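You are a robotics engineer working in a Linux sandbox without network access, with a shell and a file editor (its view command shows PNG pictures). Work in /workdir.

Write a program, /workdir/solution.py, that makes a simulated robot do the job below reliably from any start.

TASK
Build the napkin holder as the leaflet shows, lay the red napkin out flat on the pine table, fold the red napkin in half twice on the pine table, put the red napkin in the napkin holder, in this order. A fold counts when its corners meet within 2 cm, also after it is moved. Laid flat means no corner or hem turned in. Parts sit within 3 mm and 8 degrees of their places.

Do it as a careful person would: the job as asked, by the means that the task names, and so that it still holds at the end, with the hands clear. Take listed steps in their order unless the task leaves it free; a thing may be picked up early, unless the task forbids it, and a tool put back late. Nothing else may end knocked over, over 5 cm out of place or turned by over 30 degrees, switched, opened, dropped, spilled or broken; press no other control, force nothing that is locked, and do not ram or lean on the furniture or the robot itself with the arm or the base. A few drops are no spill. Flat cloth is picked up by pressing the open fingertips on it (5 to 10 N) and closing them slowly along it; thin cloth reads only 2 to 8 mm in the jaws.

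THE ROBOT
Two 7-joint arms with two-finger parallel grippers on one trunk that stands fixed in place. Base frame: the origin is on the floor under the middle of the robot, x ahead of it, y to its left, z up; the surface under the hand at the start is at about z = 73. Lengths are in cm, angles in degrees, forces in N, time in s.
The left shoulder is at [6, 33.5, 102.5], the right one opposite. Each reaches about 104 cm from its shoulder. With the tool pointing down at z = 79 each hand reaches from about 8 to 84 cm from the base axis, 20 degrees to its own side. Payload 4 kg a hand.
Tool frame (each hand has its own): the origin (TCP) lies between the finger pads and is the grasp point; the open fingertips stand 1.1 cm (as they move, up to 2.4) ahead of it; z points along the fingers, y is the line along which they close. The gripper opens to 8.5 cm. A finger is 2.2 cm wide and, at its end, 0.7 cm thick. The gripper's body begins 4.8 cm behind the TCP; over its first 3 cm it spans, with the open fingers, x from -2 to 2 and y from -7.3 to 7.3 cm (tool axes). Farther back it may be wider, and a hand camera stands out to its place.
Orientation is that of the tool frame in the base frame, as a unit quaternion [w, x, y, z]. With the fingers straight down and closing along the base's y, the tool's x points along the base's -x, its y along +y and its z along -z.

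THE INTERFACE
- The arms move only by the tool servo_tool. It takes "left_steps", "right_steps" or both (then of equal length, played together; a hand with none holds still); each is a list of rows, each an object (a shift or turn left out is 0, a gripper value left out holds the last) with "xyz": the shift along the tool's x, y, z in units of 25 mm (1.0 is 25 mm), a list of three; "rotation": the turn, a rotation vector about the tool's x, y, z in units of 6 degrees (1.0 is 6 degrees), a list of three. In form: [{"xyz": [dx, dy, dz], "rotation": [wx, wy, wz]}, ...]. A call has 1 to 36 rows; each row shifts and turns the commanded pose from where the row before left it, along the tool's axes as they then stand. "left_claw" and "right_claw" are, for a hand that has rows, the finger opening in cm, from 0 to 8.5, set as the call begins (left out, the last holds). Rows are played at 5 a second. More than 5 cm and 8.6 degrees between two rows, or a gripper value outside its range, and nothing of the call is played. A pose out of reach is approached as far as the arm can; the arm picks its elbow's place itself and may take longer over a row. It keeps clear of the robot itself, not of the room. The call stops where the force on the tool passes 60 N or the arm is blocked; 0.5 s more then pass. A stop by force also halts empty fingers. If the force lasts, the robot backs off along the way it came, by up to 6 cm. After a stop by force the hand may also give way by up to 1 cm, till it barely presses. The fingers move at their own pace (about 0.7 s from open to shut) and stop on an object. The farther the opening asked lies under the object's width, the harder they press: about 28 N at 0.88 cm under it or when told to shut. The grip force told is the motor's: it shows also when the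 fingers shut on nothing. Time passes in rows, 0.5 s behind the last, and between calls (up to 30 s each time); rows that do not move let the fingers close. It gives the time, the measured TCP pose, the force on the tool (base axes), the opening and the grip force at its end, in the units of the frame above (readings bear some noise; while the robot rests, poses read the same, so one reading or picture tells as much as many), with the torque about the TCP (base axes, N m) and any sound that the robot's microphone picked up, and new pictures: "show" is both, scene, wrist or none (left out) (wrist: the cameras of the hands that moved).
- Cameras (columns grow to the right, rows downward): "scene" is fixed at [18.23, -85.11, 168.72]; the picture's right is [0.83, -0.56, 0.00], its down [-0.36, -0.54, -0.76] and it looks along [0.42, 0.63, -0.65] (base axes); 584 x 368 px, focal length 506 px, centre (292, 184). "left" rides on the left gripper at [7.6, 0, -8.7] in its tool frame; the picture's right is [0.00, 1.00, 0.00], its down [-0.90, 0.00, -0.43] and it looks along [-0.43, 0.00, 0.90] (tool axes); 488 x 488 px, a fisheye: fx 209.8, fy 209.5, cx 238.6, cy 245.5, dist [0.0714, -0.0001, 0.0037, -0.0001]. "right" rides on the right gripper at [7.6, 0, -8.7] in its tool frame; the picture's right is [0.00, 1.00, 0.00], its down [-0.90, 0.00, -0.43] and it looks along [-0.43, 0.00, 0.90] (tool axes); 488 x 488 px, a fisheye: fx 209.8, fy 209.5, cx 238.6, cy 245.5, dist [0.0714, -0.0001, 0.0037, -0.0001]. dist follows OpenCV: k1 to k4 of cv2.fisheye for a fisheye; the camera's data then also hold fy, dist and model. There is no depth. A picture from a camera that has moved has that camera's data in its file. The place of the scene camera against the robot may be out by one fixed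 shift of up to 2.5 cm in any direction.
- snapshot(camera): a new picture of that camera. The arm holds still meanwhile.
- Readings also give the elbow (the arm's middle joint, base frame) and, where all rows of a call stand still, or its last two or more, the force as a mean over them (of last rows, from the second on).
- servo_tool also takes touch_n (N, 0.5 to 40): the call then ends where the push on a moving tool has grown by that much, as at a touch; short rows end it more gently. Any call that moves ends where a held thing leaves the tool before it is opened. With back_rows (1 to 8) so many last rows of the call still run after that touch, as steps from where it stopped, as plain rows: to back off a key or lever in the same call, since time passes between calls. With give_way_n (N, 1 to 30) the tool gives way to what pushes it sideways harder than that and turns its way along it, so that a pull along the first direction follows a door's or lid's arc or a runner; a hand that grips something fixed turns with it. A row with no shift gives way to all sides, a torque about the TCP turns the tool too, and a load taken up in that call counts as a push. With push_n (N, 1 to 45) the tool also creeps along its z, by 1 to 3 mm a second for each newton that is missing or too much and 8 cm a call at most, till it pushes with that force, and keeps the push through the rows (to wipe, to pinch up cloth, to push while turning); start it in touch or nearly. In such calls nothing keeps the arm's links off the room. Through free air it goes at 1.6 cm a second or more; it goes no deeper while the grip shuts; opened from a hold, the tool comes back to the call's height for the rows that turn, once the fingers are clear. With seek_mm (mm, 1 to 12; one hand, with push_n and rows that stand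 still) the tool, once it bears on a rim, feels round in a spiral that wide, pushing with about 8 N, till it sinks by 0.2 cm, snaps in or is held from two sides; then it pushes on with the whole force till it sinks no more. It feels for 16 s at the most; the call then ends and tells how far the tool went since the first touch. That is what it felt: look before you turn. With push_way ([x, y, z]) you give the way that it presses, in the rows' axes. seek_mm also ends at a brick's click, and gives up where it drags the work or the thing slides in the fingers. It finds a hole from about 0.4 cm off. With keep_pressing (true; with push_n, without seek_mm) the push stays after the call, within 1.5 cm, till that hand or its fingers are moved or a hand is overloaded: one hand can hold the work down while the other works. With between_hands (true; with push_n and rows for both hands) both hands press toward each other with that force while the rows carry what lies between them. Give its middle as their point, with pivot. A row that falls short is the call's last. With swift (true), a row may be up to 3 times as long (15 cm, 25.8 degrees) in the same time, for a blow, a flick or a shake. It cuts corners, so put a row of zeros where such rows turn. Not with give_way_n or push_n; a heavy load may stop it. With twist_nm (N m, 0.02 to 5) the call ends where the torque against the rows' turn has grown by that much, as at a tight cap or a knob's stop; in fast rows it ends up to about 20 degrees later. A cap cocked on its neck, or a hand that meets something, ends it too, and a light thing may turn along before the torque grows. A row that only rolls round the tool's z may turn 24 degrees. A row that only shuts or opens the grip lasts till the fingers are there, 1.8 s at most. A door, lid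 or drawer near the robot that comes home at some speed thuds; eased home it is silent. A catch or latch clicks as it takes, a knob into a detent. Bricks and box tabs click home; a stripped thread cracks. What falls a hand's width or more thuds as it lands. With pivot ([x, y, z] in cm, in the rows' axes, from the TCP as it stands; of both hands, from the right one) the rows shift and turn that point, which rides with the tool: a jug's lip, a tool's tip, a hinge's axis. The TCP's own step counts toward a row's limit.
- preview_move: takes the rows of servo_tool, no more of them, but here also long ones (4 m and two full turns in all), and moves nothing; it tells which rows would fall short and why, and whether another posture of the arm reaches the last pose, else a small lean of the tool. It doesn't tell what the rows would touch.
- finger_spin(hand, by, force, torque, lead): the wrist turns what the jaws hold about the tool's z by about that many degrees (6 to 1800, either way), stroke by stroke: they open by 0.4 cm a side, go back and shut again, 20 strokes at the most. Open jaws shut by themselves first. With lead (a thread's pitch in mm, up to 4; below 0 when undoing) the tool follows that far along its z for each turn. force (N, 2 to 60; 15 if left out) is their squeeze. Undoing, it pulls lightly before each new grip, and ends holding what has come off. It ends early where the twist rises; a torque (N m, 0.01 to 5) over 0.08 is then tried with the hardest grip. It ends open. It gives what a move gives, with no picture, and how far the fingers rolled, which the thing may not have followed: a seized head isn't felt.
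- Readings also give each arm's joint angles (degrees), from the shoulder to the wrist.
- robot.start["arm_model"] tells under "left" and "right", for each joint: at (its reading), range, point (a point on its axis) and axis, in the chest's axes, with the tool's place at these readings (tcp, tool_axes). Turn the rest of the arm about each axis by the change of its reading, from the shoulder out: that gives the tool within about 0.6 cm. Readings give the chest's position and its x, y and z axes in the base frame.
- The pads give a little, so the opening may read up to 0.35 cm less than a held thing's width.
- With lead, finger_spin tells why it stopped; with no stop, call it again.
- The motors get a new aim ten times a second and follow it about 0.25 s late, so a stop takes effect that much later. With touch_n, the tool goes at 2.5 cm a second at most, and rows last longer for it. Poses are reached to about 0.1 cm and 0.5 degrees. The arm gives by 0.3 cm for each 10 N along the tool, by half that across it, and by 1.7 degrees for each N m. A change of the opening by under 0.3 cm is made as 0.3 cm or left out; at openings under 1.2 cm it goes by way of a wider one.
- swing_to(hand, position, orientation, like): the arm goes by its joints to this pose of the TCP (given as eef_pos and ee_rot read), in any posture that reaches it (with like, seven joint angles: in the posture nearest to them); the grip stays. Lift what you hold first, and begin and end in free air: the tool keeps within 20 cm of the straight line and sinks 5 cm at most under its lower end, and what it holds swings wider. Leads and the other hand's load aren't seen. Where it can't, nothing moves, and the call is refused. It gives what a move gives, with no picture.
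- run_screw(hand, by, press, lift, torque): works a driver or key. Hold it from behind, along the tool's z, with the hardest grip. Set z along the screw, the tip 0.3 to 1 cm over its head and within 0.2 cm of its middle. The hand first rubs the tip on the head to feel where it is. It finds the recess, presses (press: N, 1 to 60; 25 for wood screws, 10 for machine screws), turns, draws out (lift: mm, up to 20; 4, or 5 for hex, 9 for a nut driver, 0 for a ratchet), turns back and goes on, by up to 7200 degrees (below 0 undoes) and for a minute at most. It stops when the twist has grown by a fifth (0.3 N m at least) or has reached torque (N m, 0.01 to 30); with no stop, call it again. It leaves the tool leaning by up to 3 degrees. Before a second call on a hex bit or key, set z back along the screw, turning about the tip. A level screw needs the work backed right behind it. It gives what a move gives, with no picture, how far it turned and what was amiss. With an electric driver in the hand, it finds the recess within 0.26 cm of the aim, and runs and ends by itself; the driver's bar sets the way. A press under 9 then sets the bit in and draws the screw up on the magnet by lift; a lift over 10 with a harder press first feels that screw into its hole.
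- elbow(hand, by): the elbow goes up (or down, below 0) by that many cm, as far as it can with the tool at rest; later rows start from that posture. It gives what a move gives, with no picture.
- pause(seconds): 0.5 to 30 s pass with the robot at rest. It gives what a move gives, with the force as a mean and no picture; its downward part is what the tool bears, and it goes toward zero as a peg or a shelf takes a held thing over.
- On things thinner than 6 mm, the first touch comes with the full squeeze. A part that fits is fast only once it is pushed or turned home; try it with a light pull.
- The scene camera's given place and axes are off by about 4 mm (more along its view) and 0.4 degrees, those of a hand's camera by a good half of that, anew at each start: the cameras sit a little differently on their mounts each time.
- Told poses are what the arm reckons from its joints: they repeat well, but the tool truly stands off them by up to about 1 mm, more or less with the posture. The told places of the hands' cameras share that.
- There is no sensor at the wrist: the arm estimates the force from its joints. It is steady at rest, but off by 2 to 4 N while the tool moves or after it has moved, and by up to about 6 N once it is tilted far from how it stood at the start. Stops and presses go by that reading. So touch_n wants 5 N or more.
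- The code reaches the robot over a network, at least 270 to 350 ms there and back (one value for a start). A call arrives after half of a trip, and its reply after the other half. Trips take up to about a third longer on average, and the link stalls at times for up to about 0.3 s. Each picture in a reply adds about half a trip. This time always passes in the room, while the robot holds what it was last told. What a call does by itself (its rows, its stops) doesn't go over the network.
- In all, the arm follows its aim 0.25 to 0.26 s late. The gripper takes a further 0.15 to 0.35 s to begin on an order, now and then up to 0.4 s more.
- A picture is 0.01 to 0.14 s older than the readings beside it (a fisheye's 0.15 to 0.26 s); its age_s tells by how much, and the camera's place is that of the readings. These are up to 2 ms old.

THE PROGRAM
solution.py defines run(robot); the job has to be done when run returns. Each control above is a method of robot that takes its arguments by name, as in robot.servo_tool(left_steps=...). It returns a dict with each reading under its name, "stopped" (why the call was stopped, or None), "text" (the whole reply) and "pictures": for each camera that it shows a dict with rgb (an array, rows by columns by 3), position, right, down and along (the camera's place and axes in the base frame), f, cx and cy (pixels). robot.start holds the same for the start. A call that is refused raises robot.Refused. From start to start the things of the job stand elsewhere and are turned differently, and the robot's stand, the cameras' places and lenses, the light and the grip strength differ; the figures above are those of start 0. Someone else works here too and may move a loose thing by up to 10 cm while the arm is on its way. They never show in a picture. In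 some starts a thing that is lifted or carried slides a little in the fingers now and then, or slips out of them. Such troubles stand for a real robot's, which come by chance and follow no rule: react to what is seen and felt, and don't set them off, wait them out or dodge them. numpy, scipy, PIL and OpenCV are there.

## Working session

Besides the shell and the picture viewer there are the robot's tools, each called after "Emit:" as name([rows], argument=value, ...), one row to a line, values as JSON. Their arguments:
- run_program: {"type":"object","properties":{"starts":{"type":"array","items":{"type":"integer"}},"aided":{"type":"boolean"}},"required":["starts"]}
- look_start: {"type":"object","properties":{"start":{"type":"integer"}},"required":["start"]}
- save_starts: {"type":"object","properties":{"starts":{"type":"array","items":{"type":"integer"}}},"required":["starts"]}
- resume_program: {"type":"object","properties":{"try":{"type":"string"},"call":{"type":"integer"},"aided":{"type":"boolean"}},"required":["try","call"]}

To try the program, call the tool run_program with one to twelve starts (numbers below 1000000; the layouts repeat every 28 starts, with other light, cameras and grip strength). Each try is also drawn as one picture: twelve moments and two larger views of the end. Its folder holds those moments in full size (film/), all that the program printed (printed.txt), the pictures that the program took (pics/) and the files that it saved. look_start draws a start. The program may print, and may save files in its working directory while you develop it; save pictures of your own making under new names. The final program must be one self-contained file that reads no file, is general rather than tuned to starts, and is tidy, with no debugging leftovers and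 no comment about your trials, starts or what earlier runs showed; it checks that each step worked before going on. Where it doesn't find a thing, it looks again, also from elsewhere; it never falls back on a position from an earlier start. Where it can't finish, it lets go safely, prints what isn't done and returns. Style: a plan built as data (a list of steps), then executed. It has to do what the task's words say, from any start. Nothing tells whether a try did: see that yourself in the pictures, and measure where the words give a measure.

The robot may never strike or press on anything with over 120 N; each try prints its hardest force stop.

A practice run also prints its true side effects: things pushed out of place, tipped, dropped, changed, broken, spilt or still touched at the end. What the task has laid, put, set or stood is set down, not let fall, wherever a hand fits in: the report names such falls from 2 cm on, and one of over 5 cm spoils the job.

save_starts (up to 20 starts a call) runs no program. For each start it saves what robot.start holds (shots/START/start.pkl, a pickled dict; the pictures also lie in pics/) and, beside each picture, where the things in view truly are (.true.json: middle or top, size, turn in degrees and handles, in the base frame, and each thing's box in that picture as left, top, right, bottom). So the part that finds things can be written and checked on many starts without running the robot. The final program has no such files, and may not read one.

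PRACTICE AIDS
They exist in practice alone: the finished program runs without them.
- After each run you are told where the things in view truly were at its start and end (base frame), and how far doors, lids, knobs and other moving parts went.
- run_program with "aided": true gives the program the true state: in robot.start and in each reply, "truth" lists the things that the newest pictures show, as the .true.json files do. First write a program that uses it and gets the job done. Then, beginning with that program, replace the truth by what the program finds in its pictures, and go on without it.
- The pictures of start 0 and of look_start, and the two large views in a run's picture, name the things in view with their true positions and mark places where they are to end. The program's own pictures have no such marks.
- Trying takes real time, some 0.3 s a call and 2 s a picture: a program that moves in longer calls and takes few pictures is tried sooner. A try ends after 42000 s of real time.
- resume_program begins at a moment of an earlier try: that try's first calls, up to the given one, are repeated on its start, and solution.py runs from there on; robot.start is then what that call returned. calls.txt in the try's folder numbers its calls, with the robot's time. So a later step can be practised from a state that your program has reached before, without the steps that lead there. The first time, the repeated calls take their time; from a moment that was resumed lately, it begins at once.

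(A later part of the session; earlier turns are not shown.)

```bash
cd /workdir && sed -n 1900,2214p solution.py
```

```text
        self.release(HANDS)
        return safe

    def draw_back(self, spread):
        """Presses on the napkin's far corners, lets it down over the edge a little and draws it on to the table."""
        points = [max(spread.inside(1.75), key=lambda point: point @ self.way(angle)) for angle in (40, -40)]
        rows = self.table.local(points)[:, 0]
        by, slack = self.way(0) * (FAR_ROW - rows.max()), self.way(0) * np.clip(rows.min() - TABLE_EDGE - 6, 0, SLACK)
        poses = {}
        for hand, point in zip(HANDS, points):
            stands = self.stands(hand, point + by, across(toward(bearing(hand, point + by))), 0.0)
            if not stands or not reachable(hand, stands[0][1] - at(by, 0), stands[0][2]):
                return self.fetch(spread)
            poses[hand] = stands[0][1] - at(by, 0), stands[0][2]
        if not apart(*poses.values()):
            return self.fetch(spread)
        if not self.hover(poses, 0.0):
            return None
        for hand in HANDS:
            self.press(hand, *poses[hand], 6.0)
        for shift in (-slack, slack + by):
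            self.rig.follow({hand: [(self.rig.place(hand) + at(shift, 0), None)] for hand in HANDS}, step=1.5, push_n=6.0)
        self.rise(HANDS)

    def shake_out(self, spread):
        """Lifts the top layer by one corner, so that the napkin falls open, and lays it toward the robot."""
        for corner in sorted(spread.points, key=lambda corner: -corner.tip @ self.open_side * spread.is_folded):
            inward = unit(corner.sides.sum(0))
            for _, p, R in self.stands("left", corner.tip + 3.6 * inward, inward, 3.0)[:1]:
                if self.pinch_up({"left": (p, R)}, 3.0, 6.0):
                    stages = ((-18, 46), (-6, 46), (-8, 38), (-20, 18), (-36, 1.2))
                    tips = [p + 10 * UP] + [self.table.point(u, LANE, TABLE_Z + height) for u, height in stages]
                    self.rig.follow({"left": [swayed("left", tip, R, self.table.yaw) for tip in tips]}, step=2.5)
                    self.release(["left"])
                return
        self.fetch(spread)

    def spread_once(self, spread, facing=None):
        pairs = self.pairs(spread, facing)
        far = norm(spread.middle - self.spot(*WORK_MIDDLE)) > 14
        for pair in pairs[:80 * (not far)]:
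            if poses := self.plan_pair(pair):
                self.missed = [] if self.pinch_up(poses) else self.missed + [pair]
                if not self.missed and self.lay_over_edge():
                    self.draw_back(self.look(self.spot(-29, LANE)))
                return
        self.missed = []
        self.fetch(spread)

    def lay_flat(self):
        """Works on the napkin till it lies flat within both hands' reach."""
        middle, areas = self.spot(*WORK_MIDDLE), []
        for attempt in range(20):
            self.rig.unwind("left", 65)
            spread = self.look(middle if attempt else self.spread and self.spread.middle)
            if spread.is_flat and norm(spread.middle - middle) < 10:
                return True
            in_holder = np.abs(self.builder.holder.local(spread.outline)).max(1).min() < HOLDER_HALF
            stuck = len(areas) > 3 and max(spread.area, *areas[-3:]) < min(1.1 * max(areas[:-3]), 0.8 * SIDE ** 2)
            if not in_holder and (spread.is_flat or norm(spread.middle - middle) > 14):
                self.fetch(spread)
            elif attempt < 2 and spread.is_box(SIDE / 2, SIDE, 3):
                self.spread_once(spread, self.open_side)
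            elif in_holder or spread.is_folded or stuck:
                self.shake_out(spread)
                areas = []
            else:
                if spread.area > 0.8 * SIDE ** 2:
                    facing = self.way(0 if len(areas) % 4 == 3 else -90)
                else:
                    facing = unit(unit(spread.points[0].tip - spread.middle) + self.way(0) / 2) if areas else None
                self.spread_once(spread, facing)
                areas.append(spread.area)
        return False


# ---------------------------------------------------------------- folding

CLAMP_ROWS, CLAMP_LEAN = range(-25, -31, -1), 42
CREASE_PINCH, CREASE_PUSH, CREASE_BIAS = 3.4, 7.0, 0.4
HEM_BIAS = 1.5


class Folder(Spreader):
    """Folds the napkin, and lets it jut out over the table's left end where the left hand is to take it by its faces."""

    @cached_property
    def row(self):
        """How far along the table's left end the napkin is taken, so that the left hand still reaches under it."""
        R = attitude(self.table.yaw, CLAMP_LEAN, self.table.yaw - 90)
        return min(CLAMP_ROWS, key=lambda row: max(stretch("left", self.table.point(row, TABLE_END + 3, TABLE_Z), R), 67.5))

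    def fold_once(self):
        """Lifts the flat napkin at both ends of the crease and lays the hanging halves down together."""
        middles = (self.spread.square + np.roll(self.spread.square, -1, 0)) / 2
        left, right = (max(middles, key=lambda point: point @ self.way(angle)) for angle in (90, -90))
        way = unit(left - right)
        left, right = (end - CREASE_BIAS * across(way) for end in (left, right))
        poses = self.plan_pair([Hold(left - 1.4 * way, across(way)), Hold(right + 1.6 * way, across(way))], CREASE_PINCH)
        if not poses:
            self.spread_once(self.spread, self.way(180))
        if not poses or not self.pinch_up(poses, CREASE_PINCH, CREASE_PUSH, (0.1, 0.5)):
            return False
        return self.lay_halved(Bar(self.rig, self.table))

    def spans(self, hand, tip, inward):
        """How far the two halves of the napkin reach out on the table from a hand that holds up its crease."""
        view, outs = self.rig.view(hand), np.arange(-17, 17, 0.1)
        points = at(tip, CLOTH_Z) + outs[:, None, None] * np.cross(UP, inward) + np.arange(0, 3, 0.25)[:, None] * inward
        red = (view.sample(view.redness, points) > 0.3) & (view.sample(view.clear, points) > 0.9)
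        outs = outs[red.mean(1) > 0.4]
        return -outs.min(initial=0), outs.max(initial=0)

    def let_out(self, bar):
        """Sets the pinched crease down and spreads it with the opening fingers."""
        bar.lift(0.4, step=0.6)
        for opening in (None, 3.0, 5.0, 6.5):
            self.rig.stay(HANDS, 4, claw=opening, push_n=6.0)
        self.rise(HANDS)

    def lay_halved(self, bar):
        """Lifts the pinched crease and, if the halves hang from it evenly, lays them down toward the robot."""
        bar.lift(7, step=1.0)
        tips = bar.tips()
        spans = [self.spans(hand, tip, unit(other - tip)) for hand, tip, other in zip(HANDS, tips, tips[::-1])]
        if np.ptp(spans) > 1.4:
            self.let_out(bar)
            return False
        self.open_side = self.way(0)
        bar.lift(19, step=1.2)
        stages = [(self.row - SIDE / 4 + ahead, LANE + 2, height, 0)
                  for ahead, height in ((22, 19), (22, 17.5), (19, 14), (13, 10.5), (6, 4.5), (0, 0.9))]
        bar.go(stages[0], step=1.5, swivel=4)
        self.rig.stay(HANDS, 5)
        bar.go(*stages[1:], step=1.2)
        self.release(HANDS, 3.5)
        self.look_closely(self.spot(self.row, LANE + 2))
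        return self.spread.is_halved(self.open_side)

    def look_closely(self, around, support=TABLE_Z):
        return self.look(around, support + 0.35, support + 29)

    @cached_property
    def end(self):
        """The place on the table's left edge where the napkin is taken, and the heading from there on to the table."""
        for place in ((0, -6), (4, -12), (-5, -2)):
            view = self.view_from(self.spot(self.row + place[0], TABLE_END + place[1]), 100)
            if edge := table_edge(view, self.spot(self.row, TABLE_END), self.table.yaw - 90, 12):
                return edge
        raise Trouble("the table's left end isn't to be seen")

    def inland(self, distance, height=0.0, aside=0.0):
        return self.end[0] + distance * toward(self.end[1]) + aside * toward(self.end[1] + 90) + height * UP

    def slide(self, xy, yaw, *stages):
        """Presses on the napkin with open fingers and takes it through stages of place and turn."""
        R = attitude(yaw)
        p = touching(xy, R, WIDE)
        if self.hover({"left": (p, R)}, WIDE):
            self.press("left", p, R, 8.0)
            way = [(at(xy, self.rig.place("left")[2]), attitude(yaw + spin)) for xy, spin in stages]
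            self.rig.follow({"left": way}, step=1.2, swivel=4, push_n=8.0)
            self.rise(["left"])

    def jut(self, facing, overhang, corner=False):
        """Slides and turns the napkin till the side or corner that now faces this way juts out by that much."""
        outward = self.end[1] + 180
        for attempt in range(8):
            box = self.spread.box
            outs = (box if corner else (box + np.roll(box, 1, 0)) / 2) - box.mean(0)
            out = max(outs, key=lambda out: out @ toward(facing)[:2])
            half = (SIDE / 8 ** 0.5 if corner else SIDE / 2) - 0.1
            middle = box.mean(0) - out + half * unit(out)
            spin, to = wrap(outward - heading(out)), self.inland(half - overhang)[:2]
            slack = (2.0 if corner else 1.0) * max(1, (attempt + 2) / 4)
            if abs(spin) < 2 * slack and abs((to - middle) @ toward(outward)[:2]) < 0.35 * slack and norm(to - middle) < 0.8:
                return (self.end[0][:2] - middle) @ toward(self.end[1])[:2] + half
            free = self.spot(-21, 38)
            stages = [(free, 0), (free, spin)] if abs(spin) > 25 else []
            if abs(spin) > 25 or norm(to - middle) > 16:
                to = to - 3 * toward(outward)[:2]
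            to = to + 0.25 * unit(to - middle)
            yaw = min(heading(out) + np.arange(0, 360, 90), key=lambda yaw: abs(wrap(yaw + spin / 2 - self.table.yaw)))
            self.slide(middle, yaw, *stages, (to, spin))
            facing = heading(out) + wrap(split_attitude(self.rig.pose("left")[1])[0] - yaw)
            if not self.look_closely(to).is_folded:
                break
        raise Trouble("the napkin can't be brought to the table's edge")

    def clamp(self, overhang, aside):
        """Brings one finger up under the jutting cloth and shuts the other on it; tells whether the hand has it."""
        rig, R = self.rig, attitude(self.end[1] + 90, CLAMP_LEAN, self.end[1])

        def pose(out, height, opening):
            return self.inland(-out, height, aside) - R @ (0, -opening / 2, fingertip(opening)), R

        rig.swing("left", drawn_in("left", pose(-2, 11, 6)[0], R), R, (-24, 55, 34, 80, -50, 90))
        if not rig.move("left", *pose(overhang + 1.5, 1.4, 6), claw=6) and self.spread.lies_as_in(rig.view("left")):
            stages = ((overhang + 1.5, -2.8), (0.7, -2.8), (1.0, -1.3), (0.8, -0.5))
            rig.follow({"left": [pose(*stage, 6) for stage in stages]}, step=0.8, touch_n=8)
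            if not rig.off("left", pose(*stages[-1], 6)):
                for out, height, opening in ((0.6, -0.3, 4.5), (0.45, -0.1, 3.2), (0.35, 0.0, 2.0)):
                    rig.move("left", *pose(out, height, opening), claw=opening)
                rig.stay(["left"], 4, claw=0)
                if self.has_cloth("left"):
                    return True
            rig.follow({"left": [(rig.place("left") - 4 * toward(self.end[1]), R), pose(overhang + 3, 1.4, 4)]},
                       claws={"left": 4}, step=0.5)
        self.rise(["left"])
        return False

    def take_at_edge(self, facing, overhang, corner=False):
        """Takes the side or corner of the napkin that now faces this way; gives how far it juts out then."""
        for _ in range(4):
            jutting = self.jut(facing, overhang, corner)
            if self.clamp(jutting, 0 if corner else HEM_BIAS):
                return jutting
            facing = self.end[1] + 180
            if not self.look_closely(self.spread.middle).is_folded:
                break
        raise Trouble("the napkin can't be taken at the table's edge")

    def fold_again(self):
        """Takes the left end of the halved napkin and lays it over on the right one."""
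        rig, inward = self.rig, self.end[1]
        overhang = self.take_at_edge(inward + 180, 2.0)
        last, self.open_side = SIDE - 2 * overhang + 0.95, self.way(-45)

        def pose(distance, height, lean):
            R = attitude(inward + 90, lean, inward)
            return self.inland(distance, height, HEM_BIAS) - fingertip(0) * R[:, 2], R

        stages = ((1.2, 2.4, 20), (3, 3.1, -10), (6, 3.1, -30), (12, 3.1, -35), (last - 5, 3, -35), (last, 0.9, -35))
        rig.follow({"left": [pose(*stage) for stage in stages]}, step=0.7, swivel=4)
        rig.stay(["left"], 3, claw=1.5)
        rig.move("left", *pose(last + 0.3, 2.0, -38), claw=3.8, step=0.3)
        rig.follow({"left": [pose(last + 2, 2.4, -38), pose(last + 5, 3.5, -38)]}, step=0.6)
        self.rise(["left"])
        self.look_closely(self.inland(0.75 * SIDE - overhang)[:2])
        return self.spread.is_quartered

    def put_in_holder(self):
        """Carries the folded napkin by its four corners and lays it along the holder's diagonal."""
        rig, builder, inward = self.rig, self.builder, self.end[1]
        self.take_at_edge(self.table.yaw - 45, 3.0, corner=True)
        builder.find_holder()
        rig.park("right")
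        holder, yaw, self.open_side = builder.holder, builder.holder.yaw + 45, self.way(135)

        def pose(along, height):
            tip = holder.point(0, 0.7, HOLDER_TOP + height) + along * toward(yaw + 90)
            return swayed("left", tip, attitude(yaw), yaw - 90)

        way = [swayed("left", self.inland(by, height), attitude(inward + 90, lean, inward), inward)
               for by, height, lean in ((1.5, 6, 35), (5, 13, 20), (12, 20, 0), (14, 25, 0))]
        rig.follow({"left": way}, step=1.2, swivel=4)
        rig.follow({"left": [pose(25, 27), pose(-8, 27), pose(-11.5, 21)]}, step=1.5, swivel=4)
        rig.stay(["left"], 5)
        rig.follow({"left": [pose(*stage) for stage in ((-11.5, 19), (-9, 16.5), (-3, 13), (3, 7.5), (6.6, 0.8))]}, step=1.0)
        rig.stay(["left"], 4, claw=3.0)
        rig.follow({"left": [pose(7.6, 1.4), pose(8.2, 2.6), pose(8.4, 4), pose(8.4, 10)]}, step=0.6)
        spread = self.look_closely(holder.point(-3, 3)[:2], HOLDER_TOP)
        inside = np.abs(holder.local(spread.outline)).max() < SOCKET_OFFSET
        return inside and spread.is_box(15, 15, 3.2) and spread.pleats < 1.8


# ---------------------------------------------------------------- the plan

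@dataclass
class Step:
    """`act` does the step and tells whether it worked; if not, the plan goes on from `back` steps before it."""
    name: str
    act: callable
    back: int = 0
    tries: int = 2


def make_plan(builder, folder):
    fences = [Step(f"set a fence in the {slot} slot", partial(builder.fill, slot)) for slot in SLOTS]
    trees = [Step(f"set a tree in the {hole} hole", partial(builder.fill, hole)) for hole in HOLES]
    return [Step("find the holder's base", builder.begin),
            *fences,
            *trees,
            Step("see that the holder is complete", builder.is_complete, back=len(fences + trees), tries=3),
            Step("lay the napkin out flat", folder.lay_flat, tries=3),
            Step("fold the napkin in half", folder.fold_once, back=1, tries=10),
            Step("fold the napkin in half again", folder.fold_again, back=2, tries=5),
            Step("put the napkin in the holder", folder.put_in_holder, back=3, tries=3),
            Step("see that the holder is still complete", builder.is_complete)]


def execute(plan, rig):
    """Works through the plan; gives the steps that aren't done."""
    index = 0
    while index < len(plan):
        step = plan[index]
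        try:
            done = step.act()
        except (Trouble, rig.robot.Refused) as trouble:
            print(f"{step.name}: {trouble}")
            rig.put_down_all()
            done = False
        step.tries -= not done
        if not step.tries:
            break
        index += 1 if done else -step.back
    return plan[index:]


def run(robot):
    rig = Rig(robot)
    builder = Builder(rig)
    undone = execute(make_plan(builder, Folder(rig, builder)), rig)
    rig.put_down_all()
    print("Not done: " + "; ".join(step.name for step in undone) if undone else "All steps are done.")
```

```bash
cd /workdir && grep -niE "(#|\"\"\").*\b(trial|trials|tried|earlier|practice|aided|starts?|runs?)\b" solution.py; python - <<'E'
import ast,re
src=open('solution.py').read()
t=ast.parse(src)
names=[n.name for n in ast.walk(t) if isinstance(n,(ast.FunctionDef,ast.ClassDef))]
print("unused:",[n for n in set(names) if len(re.findall(r'\b'+n+r'\b',src))<2 and not n.startswith('__')])
E
mkdir -p /tmp/iso && cp solution.py /tmp/iso/ && cd /tmp/iso && python -c "import solution; print(solution.run)"; cmp /workdir/solution.py /workdir/dev/final_v3.py && echo same
```

```text
444:    """Square cells on a level plane; rows run along x, columns along y."""
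476:    """The base's top: x runs from its open side to the back, y to the left."""
1041:        """The part as these pictures show it, or None. A poor match counts where it bears out a plain earlier one."""
1448:        """A closed line, smoothed, as points a millimetre apart that run anticlockwise."""
unused: []
<function run at 0x7fec25b23a60>
same
```

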